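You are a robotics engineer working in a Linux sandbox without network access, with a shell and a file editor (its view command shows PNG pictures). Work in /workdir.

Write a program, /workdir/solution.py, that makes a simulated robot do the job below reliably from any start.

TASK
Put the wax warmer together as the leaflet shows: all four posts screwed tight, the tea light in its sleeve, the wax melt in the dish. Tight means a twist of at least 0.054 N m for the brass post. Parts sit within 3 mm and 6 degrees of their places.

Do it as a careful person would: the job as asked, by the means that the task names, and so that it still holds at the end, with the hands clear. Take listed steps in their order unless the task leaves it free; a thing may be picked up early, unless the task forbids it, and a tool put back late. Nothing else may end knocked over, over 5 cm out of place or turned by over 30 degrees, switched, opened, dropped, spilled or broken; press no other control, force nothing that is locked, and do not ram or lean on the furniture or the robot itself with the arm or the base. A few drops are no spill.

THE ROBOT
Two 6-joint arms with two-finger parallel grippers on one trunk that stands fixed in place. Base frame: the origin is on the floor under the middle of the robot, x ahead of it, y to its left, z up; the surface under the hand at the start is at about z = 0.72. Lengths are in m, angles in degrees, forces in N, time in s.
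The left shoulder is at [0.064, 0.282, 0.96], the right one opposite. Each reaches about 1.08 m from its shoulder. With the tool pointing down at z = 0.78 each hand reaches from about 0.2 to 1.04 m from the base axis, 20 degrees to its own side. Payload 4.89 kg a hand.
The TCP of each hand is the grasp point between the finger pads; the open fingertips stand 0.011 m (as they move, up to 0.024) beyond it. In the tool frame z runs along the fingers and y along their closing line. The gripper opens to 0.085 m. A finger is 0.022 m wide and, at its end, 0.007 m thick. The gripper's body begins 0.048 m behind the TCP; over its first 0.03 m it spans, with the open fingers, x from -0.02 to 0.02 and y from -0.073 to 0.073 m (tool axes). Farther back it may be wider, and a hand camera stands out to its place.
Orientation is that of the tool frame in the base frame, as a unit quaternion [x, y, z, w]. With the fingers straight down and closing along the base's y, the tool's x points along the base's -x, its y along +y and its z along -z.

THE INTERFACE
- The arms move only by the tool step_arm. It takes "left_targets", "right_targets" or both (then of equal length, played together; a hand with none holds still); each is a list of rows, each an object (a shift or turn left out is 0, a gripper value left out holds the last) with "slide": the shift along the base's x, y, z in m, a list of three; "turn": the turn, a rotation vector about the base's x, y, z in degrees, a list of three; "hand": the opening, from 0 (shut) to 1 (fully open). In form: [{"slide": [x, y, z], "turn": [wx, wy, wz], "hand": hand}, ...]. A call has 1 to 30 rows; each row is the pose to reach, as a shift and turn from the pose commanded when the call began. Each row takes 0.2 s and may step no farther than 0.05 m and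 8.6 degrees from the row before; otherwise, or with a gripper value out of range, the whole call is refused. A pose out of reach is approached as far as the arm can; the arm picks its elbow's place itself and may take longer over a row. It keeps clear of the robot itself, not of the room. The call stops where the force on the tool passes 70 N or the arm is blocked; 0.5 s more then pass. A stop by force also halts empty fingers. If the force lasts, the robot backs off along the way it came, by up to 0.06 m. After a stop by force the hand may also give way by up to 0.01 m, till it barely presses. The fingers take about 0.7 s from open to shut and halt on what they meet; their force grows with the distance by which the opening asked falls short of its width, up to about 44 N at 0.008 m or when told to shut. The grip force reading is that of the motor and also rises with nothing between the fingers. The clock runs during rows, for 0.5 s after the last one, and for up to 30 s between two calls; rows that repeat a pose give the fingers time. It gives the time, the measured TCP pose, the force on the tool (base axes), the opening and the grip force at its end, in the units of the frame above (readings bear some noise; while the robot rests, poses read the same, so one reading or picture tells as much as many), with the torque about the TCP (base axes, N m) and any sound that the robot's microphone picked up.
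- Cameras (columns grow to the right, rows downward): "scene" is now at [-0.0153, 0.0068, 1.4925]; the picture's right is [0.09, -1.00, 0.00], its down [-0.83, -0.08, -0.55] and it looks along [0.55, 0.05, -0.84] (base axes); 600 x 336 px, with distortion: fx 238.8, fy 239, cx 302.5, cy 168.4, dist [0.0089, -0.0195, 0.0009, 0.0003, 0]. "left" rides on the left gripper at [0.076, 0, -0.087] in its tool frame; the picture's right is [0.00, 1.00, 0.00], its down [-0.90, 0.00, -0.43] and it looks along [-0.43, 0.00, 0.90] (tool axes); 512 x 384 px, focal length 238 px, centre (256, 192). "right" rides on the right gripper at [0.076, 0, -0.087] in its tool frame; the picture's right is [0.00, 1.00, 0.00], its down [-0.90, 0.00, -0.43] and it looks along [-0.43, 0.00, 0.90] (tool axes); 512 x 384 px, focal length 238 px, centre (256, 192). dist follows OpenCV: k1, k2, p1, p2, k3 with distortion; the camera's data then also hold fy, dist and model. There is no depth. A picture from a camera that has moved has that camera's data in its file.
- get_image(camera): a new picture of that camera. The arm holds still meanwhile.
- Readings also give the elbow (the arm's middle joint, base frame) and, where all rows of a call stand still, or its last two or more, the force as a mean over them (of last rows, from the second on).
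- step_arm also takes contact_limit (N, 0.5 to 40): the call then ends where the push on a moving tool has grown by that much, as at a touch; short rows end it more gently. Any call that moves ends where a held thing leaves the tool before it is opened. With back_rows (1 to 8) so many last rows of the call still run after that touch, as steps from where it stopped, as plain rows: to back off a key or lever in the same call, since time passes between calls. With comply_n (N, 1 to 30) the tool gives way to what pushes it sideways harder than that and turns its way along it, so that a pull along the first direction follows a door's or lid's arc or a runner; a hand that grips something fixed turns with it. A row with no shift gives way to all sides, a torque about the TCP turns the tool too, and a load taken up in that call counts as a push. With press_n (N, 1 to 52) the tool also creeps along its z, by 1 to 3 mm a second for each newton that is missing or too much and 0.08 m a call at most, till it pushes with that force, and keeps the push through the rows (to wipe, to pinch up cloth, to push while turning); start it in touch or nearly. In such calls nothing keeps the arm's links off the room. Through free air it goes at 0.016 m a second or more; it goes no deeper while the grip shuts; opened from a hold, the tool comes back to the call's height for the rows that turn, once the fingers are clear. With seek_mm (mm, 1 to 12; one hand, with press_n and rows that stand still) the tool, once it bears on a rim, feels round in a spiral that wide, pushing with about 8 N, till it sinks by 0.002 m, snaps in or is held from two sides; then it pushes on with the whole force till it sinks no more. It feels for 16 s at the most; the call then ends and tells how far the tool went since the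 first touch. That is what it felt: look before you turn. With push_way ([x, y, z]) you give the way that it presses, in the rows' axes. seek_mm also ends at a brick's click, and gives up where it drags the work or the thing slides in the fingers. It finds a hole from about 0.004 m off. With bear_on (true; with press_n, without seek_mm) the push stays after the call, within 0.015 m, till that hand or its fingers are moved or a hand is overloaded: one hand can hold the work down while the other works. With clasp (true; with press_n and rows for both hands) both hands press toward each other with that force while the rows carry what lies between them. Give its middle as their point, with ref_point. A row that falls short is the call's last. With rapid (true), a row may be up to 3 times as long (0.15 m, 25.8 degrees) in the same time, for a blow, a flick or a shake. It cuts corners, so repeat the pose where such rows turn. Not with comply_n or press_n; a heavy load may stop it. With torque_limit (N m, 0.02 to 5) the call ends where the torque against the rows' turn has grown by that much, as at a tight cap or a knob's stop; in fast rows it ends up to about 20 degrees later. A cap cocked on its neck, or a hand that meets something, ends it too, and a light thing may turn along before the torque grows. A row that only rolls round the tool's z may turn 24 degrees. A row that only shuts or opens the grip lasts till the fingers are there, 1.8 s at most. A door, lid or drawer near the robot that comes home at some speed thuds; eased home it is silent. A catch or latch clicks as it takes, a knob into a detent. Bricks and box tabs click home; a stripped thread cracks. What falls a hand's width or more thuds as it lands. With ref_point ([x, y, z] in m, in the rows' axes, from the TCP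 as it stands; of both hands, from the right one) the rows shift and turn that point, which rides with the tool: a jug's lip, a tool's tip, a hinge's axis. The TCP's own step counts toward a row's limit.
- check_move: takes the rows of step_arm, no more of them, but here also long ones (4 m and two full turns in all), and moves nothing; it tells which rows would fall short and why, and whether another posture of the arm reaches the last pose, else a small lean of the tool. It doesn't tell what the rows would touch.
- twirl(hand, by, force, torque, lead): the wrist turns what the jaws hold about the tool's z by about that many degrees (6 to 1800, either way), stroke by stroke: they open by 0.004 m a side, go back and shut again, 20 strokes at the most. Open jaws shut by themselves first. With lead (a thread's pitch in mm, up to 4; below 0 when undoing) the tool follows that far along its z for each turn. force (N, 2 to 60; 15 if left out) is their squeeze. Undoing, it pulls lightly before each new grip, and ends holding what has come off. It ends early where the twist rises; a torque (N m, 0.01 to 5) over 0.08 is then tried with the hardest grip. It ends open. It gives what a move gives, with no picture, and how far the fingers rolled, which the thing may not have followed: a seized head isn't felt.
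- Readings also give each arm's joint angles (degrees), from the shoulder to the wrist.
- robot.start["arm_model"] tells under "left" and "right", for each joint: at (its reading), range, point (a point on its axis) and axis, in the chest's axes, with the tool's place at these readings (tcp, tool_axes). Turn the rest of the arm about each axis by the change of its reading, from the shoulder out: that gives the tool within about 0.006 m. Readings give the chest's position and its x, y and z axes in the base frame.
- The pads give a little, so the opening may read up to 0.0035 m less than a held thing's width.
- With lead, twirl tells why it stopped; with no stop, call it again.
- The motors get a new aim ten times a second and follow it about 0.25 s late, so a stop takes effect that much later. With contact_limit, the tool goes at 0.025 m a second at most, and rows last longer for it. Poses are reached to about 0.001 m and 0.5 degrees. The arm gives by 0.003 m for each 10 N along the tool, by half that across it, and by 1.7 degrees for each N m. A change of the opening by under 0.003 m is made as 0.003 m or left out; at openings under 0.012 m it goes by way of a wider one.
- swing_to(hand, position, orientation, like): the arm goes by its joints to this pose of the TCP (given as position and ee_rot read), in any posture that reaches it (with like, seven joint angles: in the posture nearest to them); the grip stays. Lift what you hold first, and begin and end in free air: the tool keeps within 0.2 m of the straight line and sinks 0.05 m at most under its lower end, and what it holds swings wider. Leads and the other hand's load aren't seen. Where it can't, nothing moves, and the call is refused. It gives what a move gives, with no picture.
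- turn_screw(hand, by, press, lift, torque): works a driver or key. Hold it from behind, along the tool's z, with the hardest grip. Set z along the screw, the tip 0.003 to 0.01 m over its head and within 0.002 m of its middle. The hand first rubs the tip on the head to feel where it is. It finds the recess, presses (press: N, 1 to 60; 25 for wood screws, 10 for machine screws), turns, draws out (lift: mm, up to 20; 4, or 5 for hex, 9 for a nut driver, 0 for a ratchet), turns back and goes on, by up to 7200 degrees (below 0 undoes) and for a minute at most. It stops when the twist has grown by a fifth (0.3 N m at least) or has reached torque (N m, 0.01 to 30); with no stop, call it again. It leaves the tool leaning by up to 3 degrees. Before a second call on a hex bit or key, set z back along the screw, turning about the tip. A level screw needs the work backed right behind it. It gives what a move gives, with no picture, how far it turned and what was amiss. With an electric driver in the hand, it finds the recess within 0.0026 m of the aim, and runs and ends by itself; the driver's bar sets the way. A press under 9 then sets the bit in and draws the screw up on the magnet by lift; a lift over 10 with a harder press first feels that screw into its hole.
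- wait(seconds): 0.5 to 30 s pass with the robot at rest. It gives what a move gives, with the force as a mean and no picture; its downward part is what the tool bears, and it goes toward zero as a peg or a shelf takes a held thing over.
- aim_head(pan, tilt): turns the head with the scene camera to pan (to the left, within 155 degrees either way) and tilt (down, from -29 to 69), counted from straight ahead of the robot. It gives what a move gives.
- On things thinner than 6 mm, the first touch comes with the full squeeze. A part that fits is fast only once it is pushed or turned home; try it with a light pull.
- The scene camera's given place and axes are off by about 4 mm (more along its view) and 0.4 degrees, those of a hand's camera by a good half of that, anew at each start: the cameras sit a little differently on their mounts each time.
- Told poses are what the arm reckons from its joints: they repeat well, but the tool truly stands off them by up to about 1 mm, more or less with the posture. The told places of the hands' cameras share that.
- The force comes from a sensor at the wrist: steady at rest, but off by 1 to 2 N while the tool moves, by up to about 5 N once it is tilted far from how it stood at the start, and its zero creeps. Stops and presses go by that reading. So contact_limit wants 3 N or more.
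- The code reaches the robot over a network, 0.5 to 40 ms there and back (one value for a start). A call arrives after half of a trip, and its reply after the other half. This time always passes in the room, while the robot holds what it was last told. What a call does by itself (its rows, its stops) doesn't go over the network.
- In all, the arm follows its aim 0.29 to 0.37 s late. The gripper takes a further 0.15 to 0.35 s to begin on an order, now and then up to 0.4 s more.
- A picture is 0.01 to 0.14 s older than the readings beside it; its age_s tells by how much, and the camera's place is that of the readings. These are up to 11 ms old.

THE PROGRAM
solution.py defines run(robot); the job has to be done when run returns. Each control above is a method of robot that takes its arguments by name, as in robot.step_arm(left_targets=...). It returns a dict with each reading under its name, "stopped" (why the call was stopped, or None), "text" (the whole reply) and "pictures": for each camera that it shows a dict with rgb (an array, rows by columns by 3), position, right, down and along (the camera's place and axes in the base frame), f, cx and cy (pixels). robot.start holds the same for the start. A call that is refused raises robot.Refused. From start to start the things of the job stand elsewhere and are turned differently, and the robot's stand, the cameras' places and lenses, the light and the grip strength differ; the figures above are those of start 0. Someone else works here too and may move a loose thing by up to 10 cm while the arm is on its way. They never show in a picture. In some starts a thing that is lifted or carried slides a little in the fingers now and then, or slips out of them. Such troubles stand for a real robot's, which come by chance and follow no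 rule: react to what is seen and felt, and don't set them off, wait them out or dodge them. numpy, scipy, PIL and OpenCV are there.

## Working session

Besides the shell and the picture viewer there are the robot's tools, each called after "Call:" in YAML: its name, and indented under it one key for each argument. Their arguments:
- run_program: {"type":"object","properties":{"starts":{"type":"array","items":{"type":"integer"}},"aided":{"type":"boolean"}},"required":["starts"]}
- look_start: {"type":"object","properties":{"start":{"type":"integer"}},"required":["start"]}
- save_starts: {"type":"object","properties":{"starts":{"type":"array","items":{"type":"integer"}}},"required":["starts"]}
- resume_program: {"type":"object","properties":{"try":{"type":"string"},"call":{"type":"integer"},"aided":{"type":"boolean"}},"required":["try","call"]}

Start 0 reads:
t: 0.0
left_position: [0.3702, 0.295, 0.9763]
left_ee_rot: [0.004, 1.0, 0.002, -0.001]
left_ft_force: [0.0, 0.0, 0.0]
left_moment: [0.0, 0.0, 0.0]
left_gripper_width: 0.0851
left_finger_force: 0.0
left_joint angles: [-1.5, -22.2, 0.0, 132.3, 110.0, 90.2, -1.9]
left_elbow: [-0.1001, 0.4091, 1.3529]
right_position: [0.5546, -0.0808, 1.0244]
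right_ee_rot: [0.001, 1.0, 0.0, 0.0]
right_ft_force: [0.0, 0.0, 0.0]
right_moment: [0.0, 0.0, 0.0]
right_gripper_width: 0.0851
right_finger_force: 0.1
right_joint angles: [21.5, 14.6, 0.0, 90.9, 105.5, 90.0, 21.6]
right_elbow: [0.1571, -0.3742, 1.3708]
chest position: [-0.0, -0.0, 0.9601]
chest axes: [[1.0, -0.0002, 0.0], [0.0002, 1.0, 0.0], [0.0, 0.0, 1.0]]
head pan, tilt: [5.4, 56.7]
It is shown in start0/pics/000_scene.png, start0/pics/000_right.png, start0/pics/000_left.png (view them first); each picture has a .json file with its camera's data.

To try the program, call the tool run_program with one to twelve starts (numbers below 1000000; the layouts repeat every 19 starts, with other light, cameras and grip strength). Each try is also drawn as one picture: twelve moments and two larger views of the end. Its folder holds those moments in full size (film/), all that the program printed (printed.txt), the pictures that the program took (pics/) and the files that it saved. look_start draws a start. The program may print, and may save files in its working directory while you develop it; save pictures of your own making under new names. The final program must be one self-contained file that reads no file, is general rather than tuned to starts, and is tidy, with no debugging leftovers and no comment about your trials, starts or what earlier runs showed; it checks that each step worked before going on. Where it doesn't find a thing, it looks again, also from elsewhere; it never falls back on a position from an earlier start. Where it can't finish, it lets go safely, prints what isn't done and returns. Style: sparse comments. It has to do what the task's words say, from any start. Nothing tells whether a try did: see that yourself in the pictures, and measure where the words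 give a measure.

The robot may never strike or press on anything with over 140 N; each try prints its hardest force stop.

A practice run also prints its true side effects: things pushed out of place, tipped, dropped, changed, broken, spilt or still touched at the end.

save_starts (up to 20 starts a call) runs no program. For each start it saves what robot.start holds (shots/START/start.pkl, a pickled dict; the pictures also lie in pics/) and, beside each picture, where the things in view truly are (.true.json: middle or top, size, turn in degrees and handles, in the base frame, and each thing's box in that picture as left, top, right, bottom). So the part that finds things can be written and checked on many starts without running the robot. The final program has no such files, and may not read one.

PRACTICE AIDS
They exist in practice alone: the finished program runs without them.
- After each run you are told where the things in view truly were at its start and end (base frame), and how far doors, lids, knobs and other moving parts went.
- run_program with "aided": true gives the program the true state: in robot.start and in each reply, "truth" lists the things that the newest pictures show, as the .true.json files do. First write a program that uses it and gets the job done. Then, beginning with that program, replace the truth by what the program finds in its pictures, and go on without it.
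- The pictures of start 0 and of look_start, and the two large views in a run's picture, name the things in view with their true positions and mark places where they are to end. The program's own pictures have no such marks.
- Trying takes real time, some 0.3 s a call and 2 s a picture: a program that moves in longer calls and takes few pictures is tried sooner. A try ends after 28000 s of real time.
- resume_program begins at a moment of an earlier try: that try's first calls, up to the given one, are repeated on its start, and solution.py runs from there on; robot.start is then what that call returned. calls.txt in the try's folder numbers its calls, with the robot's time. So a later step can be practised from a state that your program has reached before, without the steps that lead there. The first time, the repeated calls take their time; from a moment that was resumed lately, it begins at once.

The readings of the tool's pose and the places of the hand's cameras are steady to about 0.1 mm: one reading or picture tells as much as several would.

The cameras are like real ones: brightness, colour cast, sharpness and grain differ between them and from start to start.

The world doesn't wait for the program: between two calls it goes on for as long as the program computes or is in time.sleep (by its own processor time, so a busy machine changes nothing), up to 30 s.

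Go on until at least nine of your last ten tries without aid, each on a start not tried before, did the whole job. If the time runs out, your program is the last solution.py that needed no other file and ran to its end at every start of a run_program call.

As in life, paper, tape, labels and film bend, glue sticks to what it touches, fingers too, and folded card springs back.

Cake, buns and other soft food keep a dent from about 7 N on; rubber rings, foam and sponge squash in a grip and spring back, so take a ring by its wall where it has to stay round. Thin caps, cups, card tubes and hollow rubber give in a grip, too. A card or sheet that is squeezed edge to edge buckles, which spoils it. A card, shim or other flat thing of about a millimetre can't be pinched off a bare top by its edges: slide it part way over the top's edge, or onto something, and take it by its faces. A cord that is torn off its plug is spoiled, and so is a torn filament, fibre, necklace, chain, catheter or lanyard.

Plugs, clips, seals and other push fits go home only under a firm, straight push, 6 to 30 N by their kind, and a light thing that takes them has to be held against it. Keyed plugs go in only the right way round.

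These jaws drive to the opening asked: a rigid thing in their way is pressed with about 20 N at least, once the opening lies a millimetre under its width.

```bash
cd /workdir; ls -laR . | head -60; cat start0/pics/*.json; python3 -c "import cv2, numpy, scipy, sys; print(cv2.__version__, numpy.__version__, scipy.__version__, sys.version)"; nproc; free -g
```

```text
.:
total 16
drwxr-xr-x  4 agent agent 4096 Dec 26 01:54 .
drwxr-xr-x 22 root  root  4096 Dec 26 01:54 ..
drwxr-xr-x  2 agent agent 4096 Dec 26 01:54 pics
drwxr-xr-x  3 agent agent 4096 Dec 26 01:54 start0

./pics:
total 8
drwxr-xr-x 2 agent agent 4096 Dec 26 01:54 .
drwxr-xr-x 4 agent agent 4096 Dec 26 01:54 ..

./start0:
total 12
drwxr-xr-x 3 agent agent 4096 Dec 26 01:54 .
drwxr-xr-x 4 agent agent 4096 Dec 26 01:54 ..
drwxr-xr-x 2 agent agent 4096 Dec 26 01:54 pics

./start0/pics:
total 868
drwxr-xr-x 2 agent agent   4096 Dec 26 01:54 .
drwxr-xr-x 3 agent agent   4096 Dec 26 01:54 ..
-rw-r--r-- 1 agent agent    195 Jan  1  1970 000_left.json
-rw-r--r-- 1 agent agent 271776 Jan  1  1970 000_left.png
-rw-r--r-- 1 agent agent    197 Jan  1  1970 000_right.json
-rw-r--r-- 1 agent agent 297216 Jan  1  1970 000_right.png
-rw-r--r-- 1 agent agent    277 Jan  1  1970 000_scene.json
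-rw-r--r-- 1 agent agent 294790 Jan  1  1970 000_scene.png
{"position": [0.2947, 0.2953, 1.0634], "right": [0.0083, 1.0, 0.0036], "down": [0.9035, -0.009, 0.4286], "along": [0.4286, -0.0003, -0.9035], "f": 237.6, "cx": 256.0, "cy": 192.0, "age_s": 0.047}{"position": [0.4806, -0.0794, 1.1127], "right": [0.0022, 1.0, 0.0004], "down": [0.9027, -0.0022, 0.4302], "along": [0.4302, -0.0006, -0.9027], "f": 237.6, "cx": 256.0, "cy": 192.0, "age_s": 0.039}{"position": [-0.0153, 0.0068, 1.4925], "right": [0.0942, -0.9956, 0.0], "down": [-0.8317, -0.0787, -0.5496], "along": [0.5472, 0.0518, -0.8354], "f": 238.8, "cx": 302.5, "cy": 168.4, "fy": 239.0, "dist": [0.0089, -0.0195, 0.0009, 0.0003, 0], "model": "radial", "age_s": 0.033}4.12.0 2.3.5 1.16.1 3.13.15 (main, Aug  5 2026, 12:25:43) [GCC 15.3.0]
2
               total        used        free      shared  buff/cache   available
Mem:               3           0           3           0           0           3
Swap:              0           0           0
```

View /workdir/start0/pics/000_scene.png

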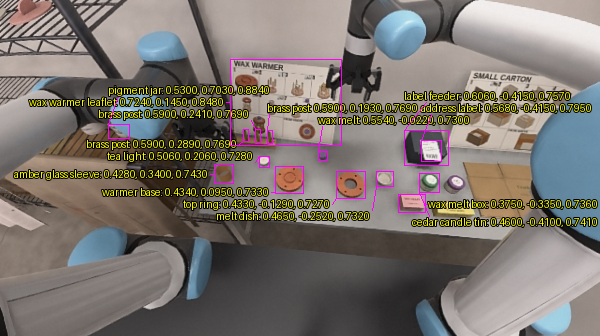

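View /workdir/start0/pics/000_right.png

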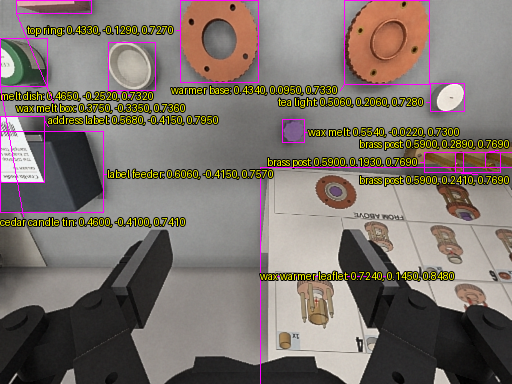

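View /workdir/start0/pics/000_left.png

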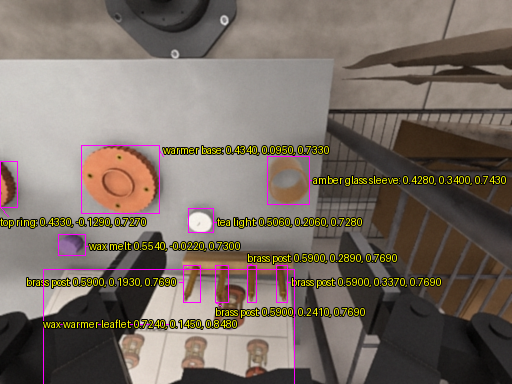

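Call:
save_starts:
  starts: [0,1,2,3,4,5,6,7,8,9,10,11,12,13,14,15,16,17,18]

```text
shots/0: start.pkl, pics/000_scene.true.json, pics/000_right.true.json, pics/000_left.true.json
shots/1: start.pkl, pics/000_scene.true.json, pics/000_right.true.json, pics/000_left.true.json
shots/2: start.pkl, pics/000_scene.true.json, pics/000_right.true.json, pics/000_left.true.json
shots/3: start.pkl, pics/000_scene.true.json, pics/000_right.true.json, pics/000_left.true.json
shots/4: start.pkl, pics/000_scene.true.json, pics/000_right.true.json, pics/000_left.true.json
shots/5: start.pkl, pics/000_scene.true.json, pics/000_right.true.json, pics/000_left.true.json
shots/6: start.pkl, pics/000_scene.true.json, pics/000_right.true.json, pics/000_left.true.json
shots/7: start.pkl, pics/000_scene.true.json, pics/000_right.true.json, pics/000_left.true.json
shots/8: start.pkl, pics/000_scene.true.json, pics/000_right.true.json, pics/000_left.true.json
shots/9: start.pkl, pics/000_scene.true.json, pics/000_right.true.json, pics/000_left.true.json
shots/10: start.pkl, pics/000_scene.true.json, pics/000_right.true.json, pics/000_left.true.json
shots/11: start.pkl, pics/000_scene.true.json, pics/000_right.true.json, pics/000_left.true.json
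shots/12: start.pkl, pics/000_scene.true.json, pics/000_right.true.json, pics/000_left.true.json
shots/13: start.pkl, pics/000_scene.true.json, pics/000_right.true.json, pics/000_left.true.json
shots/14: start.pkl, pics/000_scene.true.json, pics/000_right.true.json, pics/000_left.true.json
shots/15: start.pkl, pics/000_scene.true.json, pics/000_right.true.json, pics/000_left.true.json
shots/16: start.pkl, pics/000_scene.true.json, pics/000_right.true.json, pics/000_left.true.json
shots/17: start.pkl, pics/000_scene.true.json, pics/000_right.true.json, pics/000_left.true.json
shots/18: start.pkl, pics/000_scene.true.json, pics/000_right.true.json, pics/000_left.true.json
```

```bash
cd /workdir; ls -R shots/0; cat shots/0/pics/000_scene.true.json; echo; cat shots/0/pics/000_left.true.json; python3 -c "
import pickle
d=pickle.load(open('shots/0/start.pkl','rb'))
for k,v in d.items():
    if k=='pictures':
        for c,p in v.items(): print(c,{a:(b.shape if hasattr(b,'shape') else b) for a,b in p.items()})
    else: print(k,':',v)
"
```

```text
shots/0:
pics
start.pkl

shots/0/pics:
000_left.json
000_left.png
000_left.true.json
000_right.json
000_right.png
000_right.true.json
000_scene.json
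000_scene.png
000_scene.true.json
{"time_s": 0.0, "things": [{"name": "warmer base", "centre": [0.434, 0.095, 0.733], "size": [0.104, 0.104, 0.026], "yaw": -151.0, "tilt": 0, "foot_top_z": [0.72, 0.746], "box": [275, 166, 303, 193]}, {"name": "tea light", "centre": [0.506, 0.206, 0.728], "size": [0.038, 0.038, 0.016], "yaw": -92.0, "tilt": 0, "foot_top_z": [0.72, 0.736], "box": [259, 156, 269, 167]}, {"name": "amber glass sleeve", "centre": [0.428, 0.34, 0.743], "size": [0.054, 0.054, 0.046], "yaw": 150.0, "tilt": 0, "foot_top_z": [0.72, 0.766], "box": [214, 164, 233, 183]}, {"name": "top ring", "centre": [0.433, -0.129, 0.727], "size": [0.104, 0.104, 0.015], "yaw": 106.0, "tilt": 0, "foot_top_z": [0.72, 0.735], "box": [336, 171, 365, 198]}, {"name": "melt dish", "centre": [0.465, -0.252, 0.732], "size": [0.058, 0.058, 0.024], "yaw": 168.0, "tilt": 0, "foot_top_z": [0.72, 0.744], "box": [376, 171, 393, 186]}, {"name": "wax melt", "centre": [0.554, -0.022, 0.73], "size": [0.032, 0.032, 0.02], "yaw": -80.0, "tilt": 0, "foot_top_z": [0.72, 0.74], "box": [318, 151, 327, 160]}, {"name": "brass post", "centre": [0.59, 0.337, 0.769], "size": [0.012, 0.012, 0.091], "yaw": -90.0, "tilt": 0, "foot_top_z": [0.724, 0.815]}, {"name": "brass post", "centre": [0.59, 0.289, 0.769], "size": [0.012, 0.012, 0.091], "yaw": -90.0, "tilt": 0, "foot_top_z": [0.724, 0.815], "box": [243, 129, 248, 141]}, {"name": "brass post", "centre": [0.59, 0.241, 0.769], "size": [0.012, 0.012, 0.091], "yaw": -90.0, "tilt": 0, "foot_top_z": [0.724, 0.815], "box": [255, 129, 260, 142]}, {"name": "brass post", "centre": [0.59, 0.193, 0.769], "size": [0.012, 0.012, 0.091], "yaw": -90.0, "tilt": 0, "foot_top_z": [0.724, 0.815], "box": [267, 130, 272, 143]}, {"name": "wax warmer leaflet", "centre": [0.724, 0.145,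 0.848], "size": [0.42, 0.188, 0.257], "yaw": -94.0, "tilt": 0, "foot_top_z": [0.72, 0.977], "box": [230, 59, 341, 145]}, {"name": "address label", "centre": [0.568, -0.415, 0.795], "size": [0.06, 0.09, 0.0], "yaw": -90.0, "tilt": 0, "foot_top_z": [0.794, 0.796], "box": [421, 140, 441, 161]}, {"name": "wax melt box", "centre": [0.375, -0.335, 0.736], "size": [0.07, 0.048, 0.032], "yaw": -88.0, "tilt": 0, "foot_top_z": [0.72, 0.752], "box": [398, 194, 425, 212]}, {"name": "label feeder", "centre": [0.606, -0.415, 0.757], "size": [0.12, 0.118, 0.075], "yaw": -90.0, "tilt": 0, "foot_top_z": [0.72, 0.795], "box": [404, 130, 448, 165]}, {"name": "cedar candle tin", "centre": [0.46, -0.41, 0.741], "size": [0.056, 0.056, 0.042], "yaw": -90.0, "tilt": 0, "foot_top_z": [0.72, 0.762], "box": [419, 173, 439, 192]}, {"name": "pigment jar", "centre": [0.53, 0.703, 0.884], "size": [0.084, 0.084, 0.098], "yaw": -90.0, "tilt": 0, "foot_top_z": [0.835, 0.933], "box": [108, 124, 129, 138]}]}
{"time_s": 0.0, "things": [{"name": "warmer base", "centre": [0.434, 0.095, 0.733], "size": [0.104, 0.104, 0.026], "yaw": -151.0, "tilt": 0, "foot_top_z": [0.72, 0.746], "box": [81, 145, 159, 213]}, {"name": "tea light", "centre": [0.506, 0.206, 0.728], "size": [0.038, 0.038, 0.016], "yaw": -92.0, "tilt": 0, "foot_top_z": [0.72, 0.736], "box": [188, 208, 213, 232]}, {"name": "amber glass sleeve", "centre": [0.428, 0.34, 0.743], "size": [0.054, 0.054, 0.046], "yaw": 150.0, "tilt": 0, "foot_top_z": [0.72, 0.766], "box": [267, 156, 309, 204]}, {"name": "top ring", "centre": [0.433, -0.129, 0.727], "size": [0.104, 0.104, 0.015], "yaw": 106.0, "tilt": 0, "foot_top_z": [0.72, 0.735], "box": [0, 161, 17, 207]}, {"name": "melt dish", "centre": [0.465, -0.252, 0.732], "size": [0.058, 0.058, 0.024], "yaw": 168.0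, "tilt": 0, "foot_top_z": [0.72, 0.744]}, {"name": "wax melt", "centre": [0.554, -0.022, 0.73], "size": [0.032, 0.032, 0.02], "yaw": -80.0, "tilt": 0, "foot_top_z": [0.72, 0.74], "box": [58, 234, 85, 255]}, {"name": "brass post", "centre": [0.59, 0.337, 0.769], "size": [0.012, 0.012, 0.091], "yaw": -90.0, "tilt": 0, "foot_top_z": [0.724, 0.815], "box": [276, 265, 287, 302]}, {"name": "brass post", "centre": [0.59, 0.289, 0.769], "size": [0.012, 0.012, 0.091], "yaw": -90.0, "tilt": 0, "foot_top_z": [0.724, 0.815], "box": [247, 265, 256, 302]}, {"name": "brass post", "centre": [0.59, 0.241, 0.769], "size": [0.012, 0.012, 0.091], "yaw": -90.0, "tilt": 0, "foot_top_z": [0.724, 0.815], "box": [215, 265, 228, 302]}, {"name": "brass post", "centre": [0.59, 0.193, 0.769], "size": [0.012, 0.012, 0.091], "yaw": -90.0, "tilt": 0, "foot_top_z": [0.724, 0.815], "box": [183, 265, 200, 302]}, {"name": "wax warmer leaflet", "centre": [0.724, 0.145, 0.848], "size": [0.42, 0.188, 0.257], "yaw": -94.0, "tilt": 0, "foot_top_z": [0.72, 0.977], "box": [43, 269, 294, 384]}, {"name": "address label", "centre": [0.568, -0.415, 0.795], "size": [0.06, 0.09, 0.0], "yaw": -90.0, "tilt": 0, "foot_top_z": [0.794, 0.796]}, {"name": "wax melt box", "centre": [0.375, -0.335, 0.736], "size": [0.07, 0.048, 0.032], "yaw": -88.0, "tilt": 0, "foot_top_z": [0.72, 0.752]}, {"name": "label feeder", "centre": [0.606, -0.415, 0.757], "size": [0.12, 0.118, 0.075], "yaw": -90.0, "tilt": 0, "foot_top_z": [0.72, 0.795]}, {"name": "cedar candle tin", "centre": [0.46, -0.41, 0.741], "size": [0.056, 0.056, 0.042], "yaw": -90.0, "tilt": 0, "foot_top_z": [0.72, 0.762]}, {"name": "pigment jar", "centre": [0.53, 0.703, 0.884], "size": [0.084, 0.084, 0.098], "yaw": -90.0, "tilt": 0, "foot_top_z": [0.835, 0.933]}]}stopped : None
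text : t: 0.0
left_position: [0.3702, 0.295, 0.9763]
left_ee_rot: [0.004, 1.0, 0.002, -0.001]
left_ft_force: [0.0, 0.0, 0.0]
left_moment: [0.0, 0.0, 0.0]
left_gripper_width: 0.0851
left_finger_force: 0.0
left_joint angles: [-1.5, -22.2, 0.0, 132.3, 110.0, 90.2, -1.9]
left_elbow: [-0.1001, 0.4091, 1.3529]
right_position: [0.5546, -0.0808, 1.0244]
right_ee_rot: [0.001, 1.0, 0.0, 0.0]
right_ft_force: [0.0, 0.0, 0.0]
right_moment: [0.0, 0.0, 0.0]
right_gripper_width: 0.0851
right_finger_force: 0.1
right_joint angles: [21.5, 14.6, 0.0, 90.9, 105.5, 90.0, 21.6]
right_elbow: [0.1571, -0.3742, 1.3708]
chest position: [-0.0, -0.0, 0.9601]
chest axes: [[1.0, -0.0002, 0.0], [0.0002, 1.0, 0.0], [0.0, 0.0, 1.0]]
head pan, tilt: [5.4, 56.7]
t : 0.0
left_position : [0.3702, 0.295, 0.9763]
left_ee_rot : [0.004, 1.0, 0.002, -0.001]
left_ft_force : [0.0, 0.0, 0.0]
left_moment : [0.0, 0.0, 0.0]
left_gripper_width : 0.0851
left_finger_force : 0.0
left_joint angles : [-1.5, -22.2, 0.0, 132.3, 110.0, 90.2, -1.9]
left_elbow : [-0.1001, 0.4091, 1.3529]
right_position : [0.5546, -0.0808, 1.0244]
right_ee_rot : [0.001, 1.0, 0.0, 0.0]
right_ft_force : [0.0, 0.0, 0.0]
right_moment : [0.0, 0.0, 0.0]
right_gripper_width : 0.0851
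right_finger_force : 0.1
right_joint angles : [21.5, 14.6, 0.0, 90.9, 105.5, 90.0, 21.6]
right_elbow : [0.1571, -0.3742, 1.3708]
chest position : [-0.0, -0.0, 0.9601]
chest axes : [[1.0, -0.0002, 0.0], [0.0002, 1.0, 0.0], [0.0, 0.0, 1.0]]
head pan, tilt : [5.4, 56.7]
scene {'position': (3,), 'right': (3,), 'down': (3,), 'along': (3,), 'f': 238.8, 'cx': 302.5, 'cy': 168.4, 'fy': 239.0, 'dist': (5,), 'model': 'radial', 'age_s': 0.033, 'rgb': (336, 600, 3)}
right {'position': (3,), 'right': (3,), 'down': (3,), 'along': (3,), 'f': 237.6, 'cx': 256.0, 'cy': 192.0, 'age_s': 0.039, 'rgb': (384, 512, 3)}
left {'position': (3,), 'right': (3,), 'down': (3,), 'along': (3,), 'f': 237.6, 'cx': 256.0, 'cy': 192.0, 'age_s': 0.047, 'rgb': (384, 512, 3)}
arm_model : {'left': {'at': [-1.52, -22.21, 0.0, 132.33, 110.02, 90.19, -1.92], 'range': [[-170.0, 170.0], [-95.0, 112.0], [0.0, 0.0], [2.0, 164.0], [-66.0, 273.0], [-170.0, 170.0], [-175.0, 175.0]], 'point': [[0.06, 0.42, 0.0], [0.0637, 0.282, 0.0], [0.0637, 0.282, 0.0], [-0.1004, 0.4087, 0.3935], [0.2675, 0.4185, 0.2586], [0.2709, 0.2915, 0.2586], [0.3707, 0.2945, 0.1584]], 'axis': [[0.0, 0.0, -1.0], [-0.0265, 0.9996, 0.0], [0.0, 0.0, 0.0], [-0.0265, 0.9996, 0.0], [0.0265, -0.9996, 0.0], [0.9996, 0.0265, -0.0018], [0.0019, -0.0033, 1.0]], 'slides': [False, False, False, False, False, False, False], 'tcp': [0.3704, 0.295, 0.0164], 'tool_axes': [[-1.0, 0.007, 0.0019], [0.007, 1.0, 0.0033], [-0.0019, 0.0033, -1.0]]}, 'right': {'at': [21.54, 14.59, 0.0, 90.9, 105.49, 89.98, 21.6], 'range': [[-170.0, 170.0], [-95.0, 112.0], [0.0, 0.0], [2.0, 164.0], [-66.0, 273.0], [-170.0, 170.0], [-175.0, 175.0]], 'point': [[0.06, -0.42, 0.0], [0.0093, -0.2916, 0.0], [0.0093, -0.2916, 0.0], [0.157, -0.3742, 0.4113], [0.5084, -0.2355, 0.3066], [0.4618, -0.1174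, 0.3066], [0.5548, -0.0806, 0.2066]], 'axis': [[0.0, 0.0, 1.0], [-0.3671, 0.9302, 0.0], [0.0, 0.0, 0.0], [-0.3671, 0.9302, 0.0], [0.3671, -0.9302, 0.0], [-0.9302, -0.3671, 0.0001], [-0.0002, 0.0003, -1.0]], 'slides': [False, False, False, False, False, False, False], 'tcp': [0.5547, -0.0806, 0.0645], 'tool_axes': [[-1.0, 0.001, 0.0002], [0.001, 1.0, 0.0003], [-0.0002, 0.0003, -1.0]]}}
```

```bash
cd /workdir; cat > tab.py <<'E'
import json,pickle,numpy as np
for s in range(19):
    t=json.load(open(f'shots/{s}/pics/000_scene.true.json'))['things']
    d=pickle.load(open(f'shots/{s}/start.pkl','rb'))
    print('== start',s,'L',d['left_position'],'R',d['right_position'],'head',d['head pan, tilt'])
    for x in t: print('   ',x['name'],x['centre'],x['size'],x['yaw'],x['foot_top_z'], '' if 'box' in x else 'NOBOX')
E
python3 tab.py | head -150
python3 -c "
from PIL import Image
W=Image.new('RGB',(1800,336*4))
for s in range(12):
    W.paste(Image.open(f'shots/{s}/pics/000_scene.png'),((s%3)*600,(s//3)*336))
W.save('pics/m1.png')
W=Image.new('RGB',(1800,336*3))
for s in range(12,19):
    k=s-12
    W.paste(Image.open(f'shots/{s}/pics/000_scene.png'),((k%3)*600,(k//3)*336))
W.save('pics/m2.png')
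"
```

```text
== start 0 L [0.3702, 0.295, 0.9763] R [0.5546, -0.0808, 1.0244] head [5.4, 56.7]
    warmer base [0.434, 0.095, 0.733] [0.104, 0.104, 0.026] -151.0 [0.72, 0.746] 
    tea light [0.506, 0.206, 0.728] [0.038, 0.038, 0.016] -92.0 [0.72, 0.736] 
    amber glass sleeve [0.428, 0.34, 0.743] [0.054, 0.054, 0.046] 150.0 [0.72, 0.766] 
    top ring [0.433, -0.129, 0.727] [0.104, 0.104, 0.015] 106.0 [0.72, 0.735] 
    melt dish [0.465, -0.252, 0.732] [0.058, 0.058, 0.024] 168.0 [0.72, 0.744] 
    wax melt [0.554, -0.022, 0.73] [0.032, 0.032, 0.02] -80.0 [0.72, 0.74] 
    brass post [0.59, 0.337, 0.769] [0.012, 0.012, 0.091] -90.0 [0.724, 0.815] NOBOX
    brass post [0.59, 0.289, 0.769] [0.012, 0.012, 0.091] -90.0 [0.724, 0.815] 
    brass post [0.59, 0.241, 0.769] [0.012, 0.012, 0.091] -90.0 [0.724, 0.815] 
    brass post [0.59, 0.193, 0.769] [0.012, 0.012, 0.091] -90.0 [0.724, 0.815] 
    wax warmer leaflet [0.724, 0.145, 0.848] [0.42, 0.188, 0.257] -94.0 [0.72, 0.977] 
    address label [0.568, -0.415, 0.795] [0.06, 0.09, 0.0] -90.0 [0.794, 0.796] 
    wax melt box [0.375, -0.335, 0.736] [0.07, 0.048, 0.032] -88.0 [0.72, 0.752] 
    label feeder [0.606, -0.415, 0.757] [0.12, 0.118, 0.075] -90.0 [0.72, 0.795] 
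    cedar candle tin [0.46, -0.41, 0.741] [0.056, 0.056, 0.042] -90.0 [0.72, 0.762] 
    pigment jar [0.53, 0.703, 0.884] [0.084, 0.084, 0.098] -90.0 [0.835, 0.933] 
== start 1 L [0.4239, 0.2131, 1.0596] R [0.623, -0.1782, 1.0462] head [6.9, 54.9]
    warmer base [0.42, -0.085, 0.733] [0.104, 0.104, 0.026] -175.0 [0.72, 0.746] 
    tea light [0.561, 0.176, 0.728] [0.038, 0.038, 0.016] -86.0 [0.72, 0.736] 
    amber glass sleeve [0.485, 0.036, 0.743] [0.054, 0.054, 0.046] -173.0 [0.72, 0.766] 
    top ring [0.566, -0.082, 0.727] [0.104, 0.104, 0.015] -180.0 [0.72, 0.735] 
    melt dish [0.53, -0.289, 0.732] [0.058, 0.058, 0.024] 72.0 [0.72, 0.744] 
    wax melt [0.473, 0.122, 0.73] [0.032, 0.032, 0.02] -96.0 [0.72, 0.74] 
    brass post [0.64, 0.337, 0.769] [0.012, 0.012, 0.091] -90.0 [0.724, 0.815] 
    brass post [0.64, 0.289, 0.769] [0.012, 0.012, 0.091] -90.0 [0.724, 0.815] 
    brass post [0.64, 0.241, 0.769] [0.012, 0.012, 0.091] -90.0 [0.724, 0.815] 
    brass post [0.64, 0.193, 0.769] [0.012, 0.012, 0.091] -90.0 [0.724, 0.815] 
    address label [0.618, -0.415, 0.795] [0.06, 0.09, 0.0] -90.0 [0.794, 0.796] 
    label feeder [0.656, -0.415, 0.757] [0.12, 0.118, 0.075] -90.0 [0.72, 0.795] 
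    cedar candle tin [0.51, -0.41, 0.741] [0.056, 0.056, 0.042] -90.0 [0.72, 0.762] 
    wax melt box [0.425, -0.335, 0.736] [0.07, 0.048, 0.032] -88.0 [0.72, 0.752] 
    wax warmer leaflet [0.79, 0.108, 0.848] [0.42, 0.188, 0.257] -88.0 [0.72, 0.977] 
== start 2 L [0.4173, 0.2242, 1.0626] R [0.6303, -0.202, 0.9718] head [-6.1, 55.4]
    warmer base [0.508, 0.001, 0.733] [0.104, 0.104, 0.026] 40.0 [0.72, 0.746] 
    tea light [0.54, 0.275, 0.728] [0.038, 0.038, 0.016] -169.0 [0.72, 0.736] 
    amber glass sleeve [0.529, 0.175, 0.743] [0.054, 0.054, 0.046] -169.0 [0.72, 0.766] 
    top ring [0.566, -0.228, 0.727] [0.104, 0.104, 0.015] 110.0 [0.72, 0.735] 
    melt dish [0.421, -0.125, 0.732] [0.058, 0.058, 0.024] -96.0 [0.72, 0.744] 
    wax melt [0.588, -0.126, 0.73] [0.032, 0.032, 0.02] 177.0 [0.72, 0.74] 
    brass post [0.64, 0.287, 0.769] [0.012, 0.012, 0.091] -90.0 [0.724, 0.815] 
    brass post [0.64, 0.239, 0.769] [0.012, 0.012, 0.091] -90.0 [0.724, 0.815] 
    brass post [0.64, 0.191, 0.769] [0.012, 0.012, 0.091] -90.0 [0.724, 0.815] 
    brass post [0.64, 0.143, 0.769] [0.012, 0.012, 0.091] -90.0 [0.724, 0.815] 
    address label [0.618, -0.465, 0.795] [0.06, 0.09, 0.0] -90.0 [0.794, 0.796] 
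    wax warmer leaflet [0.795, 0.016, 0.848] [0.42, 0.188, 0.257] -90.0 [0.72, 0.977] 
    label feeder [0.656, -0.465, 0.757] [0.12, 0.118, 0.075] -90.0 [0.72, 0.795] 
    wax melt box [0.425, -0.385, 0.736] [0.07, 0.048, 0.032] -88.0 [0.72, 0.752] 
    cedar candle tin [0.51, -0.46, 0.741] [0.056, 0.056, 0.042] -90.0 [0.72, 0.762] 
    fig candle tin [0.51, -0.55, 0.741] [0.056, 0.056, 0.042] -90.0 [0.72, 0.762] 
== start 3 L [0.3997, 0.2552, 0.9936] R [0.5484, -0.1126, 1.0022] head [0.7, 53.9]
    warmer base [0.475, 0.048, 0.733] [0.104, 0.104, 0.026] 87.0 [0.72, 0.746] 
    tea light [0.588, 0.142, 0.728] [0.038, 0.038, 0.016] 49.0 [0.72, 0.736] 
    amber glass sleeve [0.749, 0.313, 0.743] [0.054, 0.054, 0.046] -121.0 [0.72, 0.766] 
    top ring [0.516, -0.155, 0.727] [0.104, 0.104, 0.015] 19.0 [0.72, 0.735] 
    melt dish [0.598, 0.039, 0.732] [0.058, 0.058, 0.024] 49.0 [0.72, 0.744] 
    wax melt [0.367, -0.155, 0.73] [0.032, 0.032, 0.02] 6.0 [0.72, 0.74] 
    brass post [0.64, 0.287, 0.769] [0.012, 0.012, 0.091] -90.0 [0.724, 0.815] NOBOX
    brass post [0.64, 0.239, 0.769] [0.012, 0.012, 0.091] -90.0 [0.724, 0.815] 
    brass post [0.64, 0.191, 0.769] [0.012, 0.012, 0.091] -90.0 [0.724, 0.815] 
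    brass post [0.64, 0.143, 0.769] [0.012, 0.012, 0.091] -90.0 [0.724, 0.815] 
    wax warmer leaflet [0.797, 0.015, 0.848] [0.42, 0.188, 0.257] -91.0 [0.72, 0.977] 
    wax melt box [0.425, -0.385, 0.736] [0.07, 0.048, 0.032] -88.0 [0.72, 0.752] 
    address label [0.618, -0.465, 0.795] [0.06, 0.09, 0.0] -90.0 [0.794, 0.796] 
    cedar candle tin [0.51, -0.46, 0.741] [0.056, 0.056, 0.042] -90.0 [0.72, 0.762] 
    lid [0.58, 0.653, 0.929] [0.072, 0.071, 0.015] -90.0 [0.921, 0.936] 
    label feeder [0.656, -0.465, 0.757] [0.12, 0.118, 0.075] -90.0 [0.72, 0.795] 
== start 4 L [0.3825, 0.2806, 1.0654] R [0.5526, -0.0924, 1.0268] head [6.2, 58.6]
    warmer base [0.431, -0.014, 0.733] [0.104, 0.104, 0.026] -118.0 [0.72, 0.746] 
    tea light [0.373, 0.099, 0.728] [0.038, 0.038, 0.016] -35.0 [0.72, 0.736] 
    amber glass sleeve [0.485, 0.11, 0.743] [0.054, 0.054, 0.046] 72.0 [0.72, 0.766] 
    top ring [0.485, -0.179, 0.727] [0.104, 0.104, 0.015] 58.0 [0.72, 0.735] 
    melt dish [0.334, -0.172, 0.732] [0.058, 0.058, 0.024] -82.0 [0.72, 0.744] 
    wax melt [0.599, -0.231, 0.73] [0.032, 0.032, 0.02] -15.0 [0.72, 0.74] 
    brass post [0.59, 0.287, 0.769] [0.012, 0.012, 0.091] -90.0 [0.724, 0.815] 
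    brass post [0.59, 0.239, 0.769] [0.012, 0.012, 0.091] -90.0 [0.724, 0.815] 
    brass post [0.59, 0.191, 0.769] [0.012, 0.012, 0.091] -90.0 [0.724, 0.815] 
    brass post [0.59, 0.143, 0.769] [0.012, 0.012, 0.091] -90.0 [0.724, 0.815] 
    wax warmer leaflet [0.752, 0.03, 0.848] [0.42, 0.188, 0.257] -89.0 [0.72, 0.977] 
    knobbed pot lid [0.48, 0.6, 1.286] [0.095, 0.095, 0.033] -15.0 [1.27, 1.303] 
    lid [0.53, 0.653, 0.929] [0.072, 0.071, 0.015] -90.0 [0.921, 0.936] 
    address label [0.568, -0.465, 0.795] [0.06, 0.09, 0.0] -90.0 [0.794, 0.796] 
    pigment jar [0.53, 0.653, 0.884] [0.084, 0.084, 0.098] -90.0 [0.835, 0.933] 
    wax melt box [0.375, -0.385, 0.736] [0.07, 0.048, 0.032] -88.0 [0.72, 0.752] 
== start 5 L [0.3726, 0.293, 1.0239] R [0.5563, -0.0697, 1.06] head [-4.9, 56.5]
    warmer base [0.449, 0.075, 0.733] [0.104, 0.104, 0.026] 104.0 [0.72, 0.746] 
    tea light [0.472, 0.299, 0.728] [0.038, 0.038, 0.016] -153.0 [0.72, 0.736] 
    amber glass sleeve [0.422, 0.198, 0.743] [0.054, 0.054, 0.046] -75.0 [0.72, 0.766] 
    top ring [0.528, -0.252, 0.727] [0.104, 0.104, 0.015] 174.0 [0.72, 0.735] 
    melt dish [0.521, -0.061, 0.732] [0.058, 0.058, 0.024] 162.0 [0.72, 0.744] 
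    wax melt [0.4, -0.143, 0.73] [0.032, 0.032, 0.02] -102.0 [0.72, 0.74] 
    brass post [0.64, 0.287, 0.769] [0.012, 0.012, 0.091] -90.0 [0.724, 0.815] 
    brass post [0.64, 0.239, 0.769] [0.012, 0.012, 0.091] -90.0 [0.724, 0.815] 
    brass post [0.64, 0.191, 0.769] [0.012, 0.012, 0.091] -90.0 [0.724, 0.815] 
    brass post [0.64, 0.143, 0.769] [0.012, 0.012, 0.091] -90.0 [0.724, 0.815] 
    wax warmer leaflet [0.793, -0.006, 0.848] [0.42, 0.188, 0.257] -92.0 [0.72, 0.977] 
    pigment jar [0.58, 0.653, 0.884] [0.084, 0.084, 0.098] -90.0 [0.835, 0.933] 
== start 6 L [0.3671, 0.3004, 1.0513] R [0.5522, -0.0966, 1.0172] head [8.2, 54.1]
    warmer base [0.588, 0.067, 0.733] [0.104, 0.104, 0.026] -41.0 [0.72, 0.746] 
    tea light [0.511, 0.344, 0.728] [0.038, 0.038, 0.016] 36.0 [0.72, 0.736] 
    amber glass sleeve [0.502, 0.203, 0.743] [0.054, 0.054, 0.046] -41.0 [0.72, 0.766] 
    top ring [0.555, -0.139, 0.727] [0.104, 0.104, 0.015] -84.0 [0.72, 0.735] 
    melt dish [0.432, -0.009, 0.732] [0.058, 0.058, 0.024] 163.0 [0.72, 0.744] 
    wax melt [0.428, -0.111, 0.73] [0.032, 0.032, 0.02] -50.0 [0.72, 0.74] 
    brass post [0.64, 0.337, 0.769] [0.012, 0.012, 0.091] -90.0 [0.724, 0.815] 
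    brass post [0.64, 0.289, 0.769] [0.012, 0.012, 0.091] -90.0 [0.724, 0.815] 
    brass post [0.64, 0.241, 0.769] [0.012, 0.012, 0.091] -90.0 [0.724, 0.815] 
    brass post [0.64, 0.193, 0.769] [0.012, 0.012, 0.091] -90.0 [0.724, 0.815] 
    wax warmer leaflet [0.797, 0.08, 0.848] [0.42, 0.188, 0.257] -89.0 [0.72, 0.977] 
    wax melt box [0.425, -0.335, 0.736] [0.07, 0.048, 0.032] -88.0 [0.72, 0.752] 
    address label [0.618, -0.415, 0.795] [0.06, 0.09, 0.0] -90.0 [0.794, 0.796] 
    cedar candle tin [0.51, -0.41, 0.741] [0.056, 0.056, 0.042] -90.0 [0.72, 0.762] 
    label feeder [0.656, -0.415, 0.757] [0.12, 0.118, 0.075] -90.0 [0.72, 0.795] 
    knobbed pot lid [0.53, 0.65, 1.286] [0.095, 0.095, 0.033] -15.0 [1.27, 1.303] 
== start 7 L [0.4897, 0.3825, 1.0539] R [0.5478, -0.1184, 1.0649] head [9.7, 48.9]
    warmer base [0.563, 0.121, 0.733] [0.104, 0.104, 0.026] -28.0 [0.72, 0.746] 
    tea light [0.609, 0.265, 0.728] [0.038, 0.038, 0.016] 42.0 [0.72, 0.736] 
    amber glass sleeve [0.689, 0.177, 0.743] [0.054, 0.054, 0.046] 117.0 [0.72, 0.766] 
    top ring [0.703, -0.058, 0.727] [0.104, 0.104, 0.015] -77.0 [0.72, 0.735] 
    melt dish [0.585, -0.163, 0.732] [0.058, 0.058, 0.024] -48.0 [0.72, 0.744] 
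    wax melt [0.682, -0.157, 0.73] [0.032, 0.032, 0.02] 77.0 [0.72, 0.74] 
    brass post [0.79, 0.287, 0.769] [0.012, 0.012, 0.091] -90.0 [0.724, 0.815] 
    brass post [0.79, 0.239, 0.769] [0.012, 0.012, 0.091] -90.0 [0.724, 0.815] 
    brass post [0.79, 0.191, 0.769] [0.012, 0.012, 0.091] -90.0 [0.724, 0.815] 
    brass post [0.79, 0.143, 0.769] [0.012, 0.012, 0.091] -90.0 [0.724, 0.815] 
    lid [0.73, 0.653, 0.929] [0.072, 0.071, 0.015] -90.0 [0.921, 0.936] 
    pigment jar [0.73, 0.653, 0.884] [0.084, 0.084, 0.098] -90.0 [0.835, 0.933] 
    wax melt box [0.575, -0.385, 0.736] [0.07, 0.048, 0.032] -88.0 [0.72, 0.752] Traceback (most recent call last):
  File "/workdir/tab.py", line 6, in <module>
    for x in t: print('   ',x['name'],x['centre'],x['size'],x['yaw'],x['foot_top_z'], '' if 'box' in x else 'NOBOX')
                                                  ~^^^^^^^^
KeyError: 'size'
```

View /workdir/pics/m1.png

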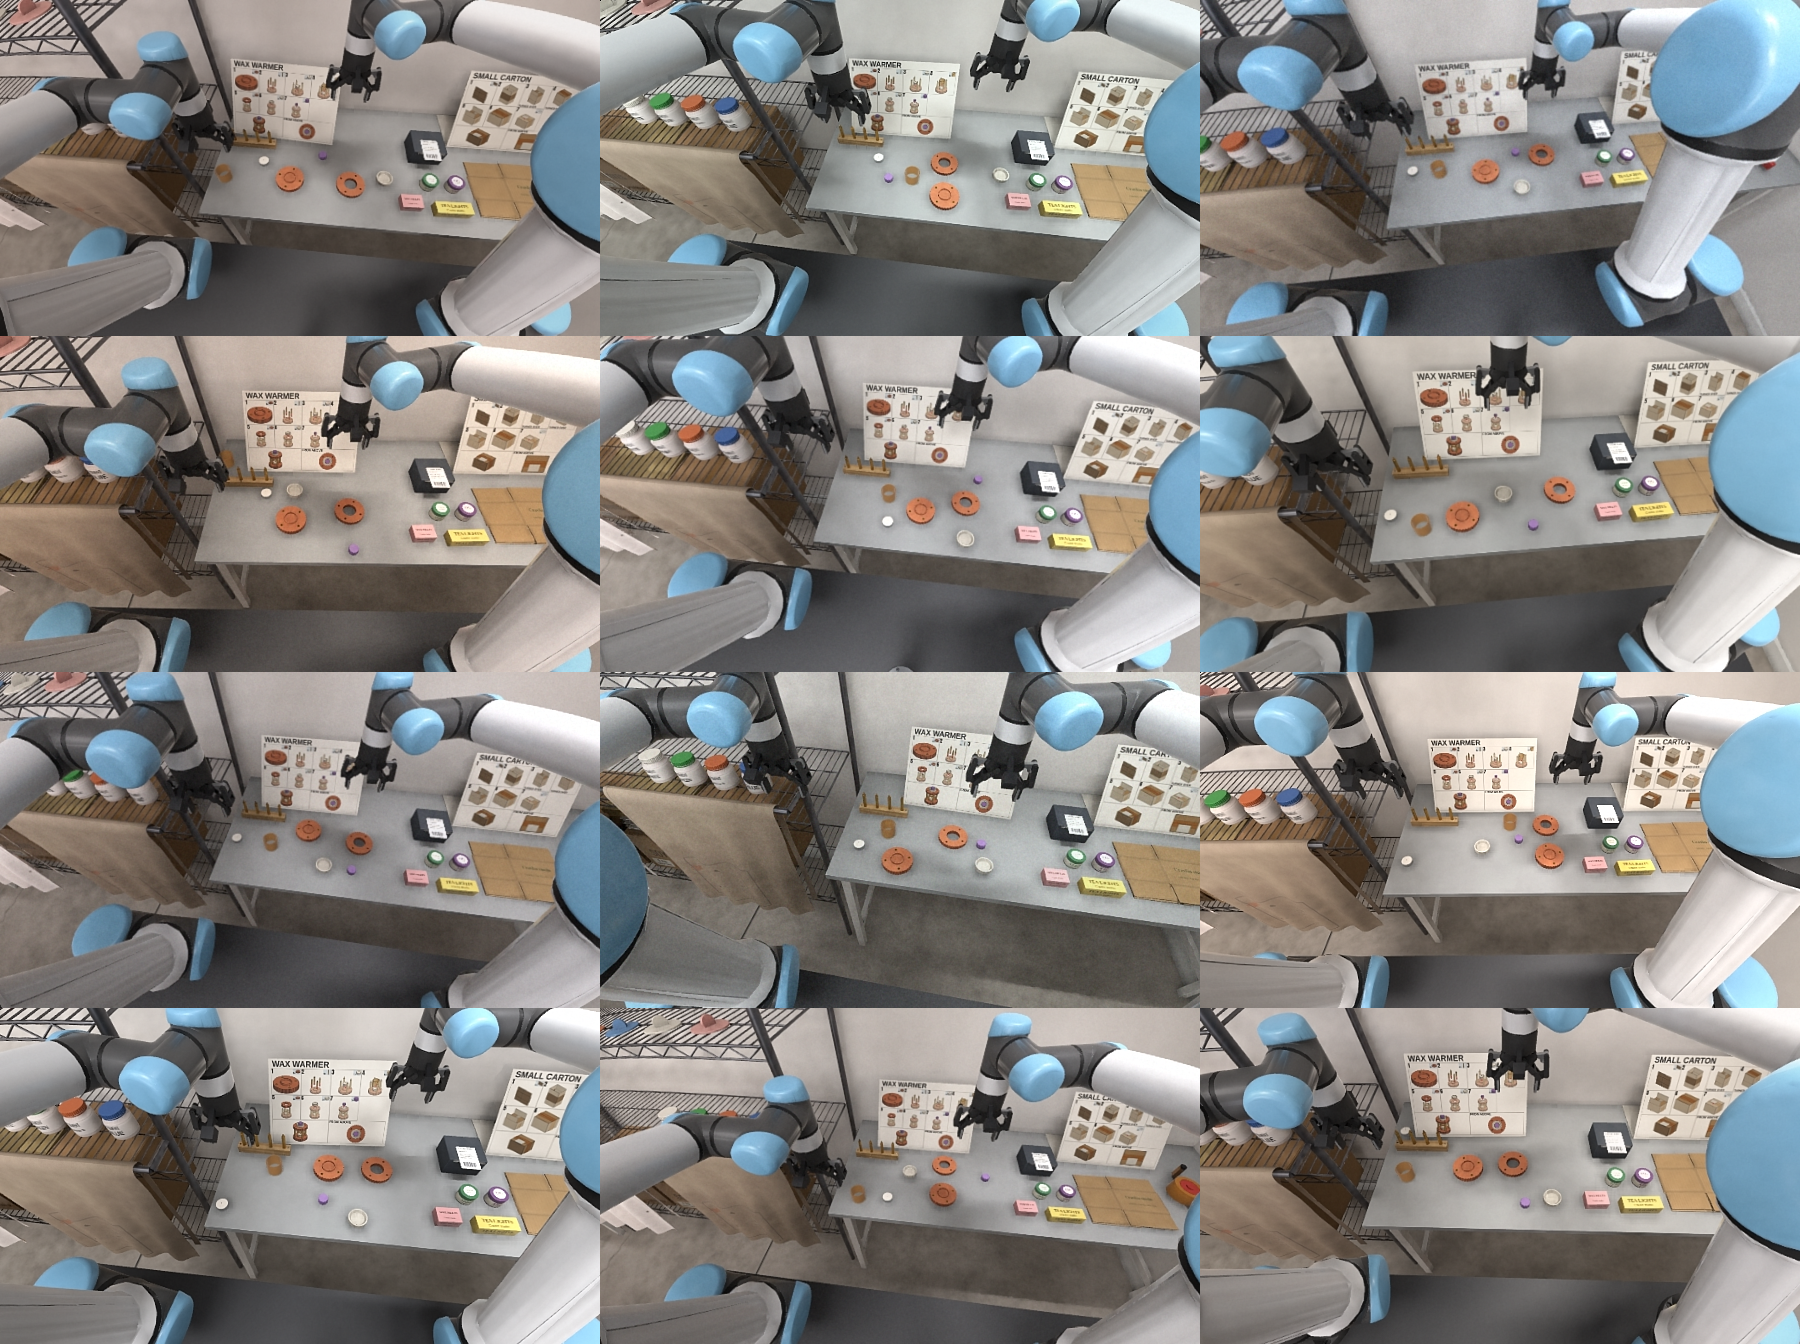

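```bash
cd /workdir; cat > tab.py <<'E'
import json,pickle,numpy as np
N=['warmer base','top ring','melt dish','wax melt','tea light','amber glass sleeve','brass post','wax warmer leaflet','wax melt box']
for s in range(19):
    T={}
    for c in ('scene','left','right'):
        for x in json.load(open(f'shots/{s}/pics/000_{c}.true.json'))['things']:
            T.setdefault(x['name'],x)
            if 'size' not in x and c=='scene': print('      ',x)
    d=pickle.load(open(f'shots/{s}/start.pkl','rb'))
    print(s,' | '.join(f"{n.split()[-1]} {T[n]['centre'][0]:.3f},{T[n]['centre'][1]:.3f}"+(f" y{T[n]['yaw']:.0f}" if n in('warmer base','wax warmer leaflet','brass post') else '') if n in T else '-' for n in N), 'z',T['warmer base']['foot_top_z'][0])
E
python3 tab.py
```

```text
0 base 0.434,0.095 y-151 | ring 0.433,-0.129 | dish 0.465,-0.252 | melt 0.554,-0.022 | light 0.506,0.206 | sleeve 0.428,0.340 | post 0.590,0.337 y-90 | leaflet 0.724,0.145 y-94 | box 0.375,-0.335 z 0.72
1 base 0.420,-0.085 y-175 | ring 0.566,-0.082 | dish 0.530,-0.289 | melt 0.473,0.122 | light 0.561,0.176 | sleeve 0.485,0.036 | post 0.640,0.337 y-90 | leaflet 0.790,0.108 y-88 | box 0.425,-0.335 z 0.72
2 base 0.508,0.001 y40 | ring 0.566,-0.228 | dish 0.421,-0.125 | melt 0.588,-0.126 | light 0.540,0.275 | sleeve 0.529,0.175 | post 0.640,0.287 y-90 | leaflet 0.795,0.016 y-90 | box 0.425,-0.385 z 0.72
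3 base 0.475,0.048 y87 | ring 0.516,-0.155 | dish 0.598,0.039 | melt 0.367,-0.155 | light 0.588,0.142 | sleeve 0.749,0.313 | post 0.640,0.287 y-90 | leaflet 0.797,0.015 y-91 | box 0.425,-0.385 z 0.72
4 base 0.431,-0.014 y-118 | ring 0.485,-0.179 | dish 0.334,-0.172 | melt 0.599,-0.231 | light 0.373,0.099 | sleeve 0.485,0.110 | post 0.590,0.287 y-90 | leaflet 0.752,0.030 y-89 | box 0.375,-0.385 z 0.72
5 base 0.449,0.075 y104 | ring 0.528,-0.252 | dish 0.521,-0.061 | melt 0.400,-0.143 | light 0.472,0.299 | sleeve 0.422,0.198 | post 0.640,0.287 y-90 | leaflet 0.793,-0.006 y-92 | - z 0.72
6 base 0.588,0.067 y-41 | ring 0.555,-0.139 | dish 0.432,-0.009 | melt 0.428,-0.111 | light 0.511,0.344 | sleeve 0.502,0.203 | post 0.640,0.337 y-90 | leaflet 0.797,0.080 y-89 | box 0.425,-0.335 z 0.72
       {'name': 'brown apron', 'centre': [0.48, 0.679, 0.74], 'corners': [[0.497, 0.423, 0.993], [0.498, 0.935, 0.966], [0.465, 0.934, 0.982], [0.465, 0.425, 0.98]], 'top_z': 1.004, 'own_corners': [[0.461, 0.911, 0.435], [0.474, 0.445, 0.435], [0.499, 0.429, 0.494], [0.496, 0.936, 0.491]], 'lies_open': 0.07, 'box': [3, 112, 218, 243]}
7 base 0.563,0.121 y-28 | ring 0.703,-0.058 | dish 0.585,-0.163 | melt 0.682,-0.157 | light 0.609,0.265 | sleeve 0.689,0.177 | post 0.790,0.287 y-90 | - | box 0.575,-0.385 z 0.72
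8 base 0.519,-0.181 y149 | ring 0.672,-0.185 | dish 0.557,0.067 | melt 0.598,-0.072 | light 0.500,0.337 | sleeve 0.677,-0.040 | post 0.690,0.337 y-90 | - | box 0.475,-0.335 z 0.72
9 base 0.578,-0.019 y13 | ring 0.589,-0.184 | dish 0.392,-0.117 | melt 0.451,-0.009 | light 0.399,0.306 | sleeve 0.561,0.165 | post 0.640,0.287 y-90 | leaflet 0.784,-0.003 y-86 | box 0.425,-0.385 z 0.72
10 base 0.555,-0.080 y156 | ring 0.713,-0.084 | dish 0.652,0.060 | melt 0.662,-0.253 | light 0.515,0.132 | sleeve 0.508,0.245 | post 0.740,0.287 y-90 | leaflet 0.896,0.015 y-90 | box 0.525,-0.385 z 0.72
11 base 0.546,0.136 y-110 | ring 0.568,-0.020 | dish 0.428,-0.147 | melt 0.412,-0.060 | light 0.713,0.393 | sleeve 0.515,0.344 | post 0.640,0.387 y-90 | leaflet 0.792,0.144 y-88 | box 0.425,-0.285 z 0.72
12 base 0.541,0.186 y104 | ring 0.556,-0.169 | dish 0.474,-0.006 | melt 0.372,-0.095 | light 0.605,-0.002 | sleeve 0.433,0.305 | post 0.640,0.387 y-90 | leaflet 0.787,0.052 y-94 | box 0.425,-0.285 z 0.72
13 base 0.542,0.106 y93 | ring 0.647,-0.040 | dish 0.449,-0.194 | melt 0.576,-0.180 | light 0.475,-0.044 | sleeve 0.570,0.271 | post 0.690,0.337 y-90 | leaflet 0.844,0.044 y-88 | box 0.475,-0.335 z 0.72
14 base 0.398,0.077 y-70 | ring 0.441,-0.257 | dish 0.540,-0.141 | melt 0.411,-0.148 | light 0.676,0.255 | sleeve 0.480,0.231 | post 0.590,0.287 y-90 | leaflet 0.731,-0.022 y-95 | - z 0.72
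15 base 0.451,-0.006 y104 | ring 0.640,-0.095 | dish 0.570,-0.222 | melt 0.587,0.049 | light 0.666,0.099 | sleeve 0.565,0.164 | post 0.690,0.337 y-90 | leaflet 0.843,0.097 y-90 | box 0.475,-0.335 z 0.72
16 base 0.655,0.055 y-160 | ring 0.645,-0.280 | dish 0.478,-0.096 | melt 0.527,-0.300 | light 0.528,0.096 | sleeve 0.583,0.222 | post 0.690,0.287 y-90 | leaflet 0.846,0.015 y-90 | box 0.475,-0.385 z 0.72
17 base 0.515,0.117 y176 | ring 0.542,-0.058 | dish 0.427,-0.082 | melt 0.355,-0.008 | light 0.407,0.290 | sleeve 0.507,0.328 | post 0.590,0.387 y-90 | leaflet 0.738,0.104 y-91 | box 0.375,-0.285 z 0.72
18 base 0.439,0.128 y169 | ring 0.477,-0.095 | dish 0.348,-0.037 | melt 0.401,-0.202 | light 0.378,0.343 | sleeve 0.683,0.391 | post 0.590,0.387 y-90 | leaflet 0.744,0.089 y-91 | box 0.375,-0.285 z 0.72
```

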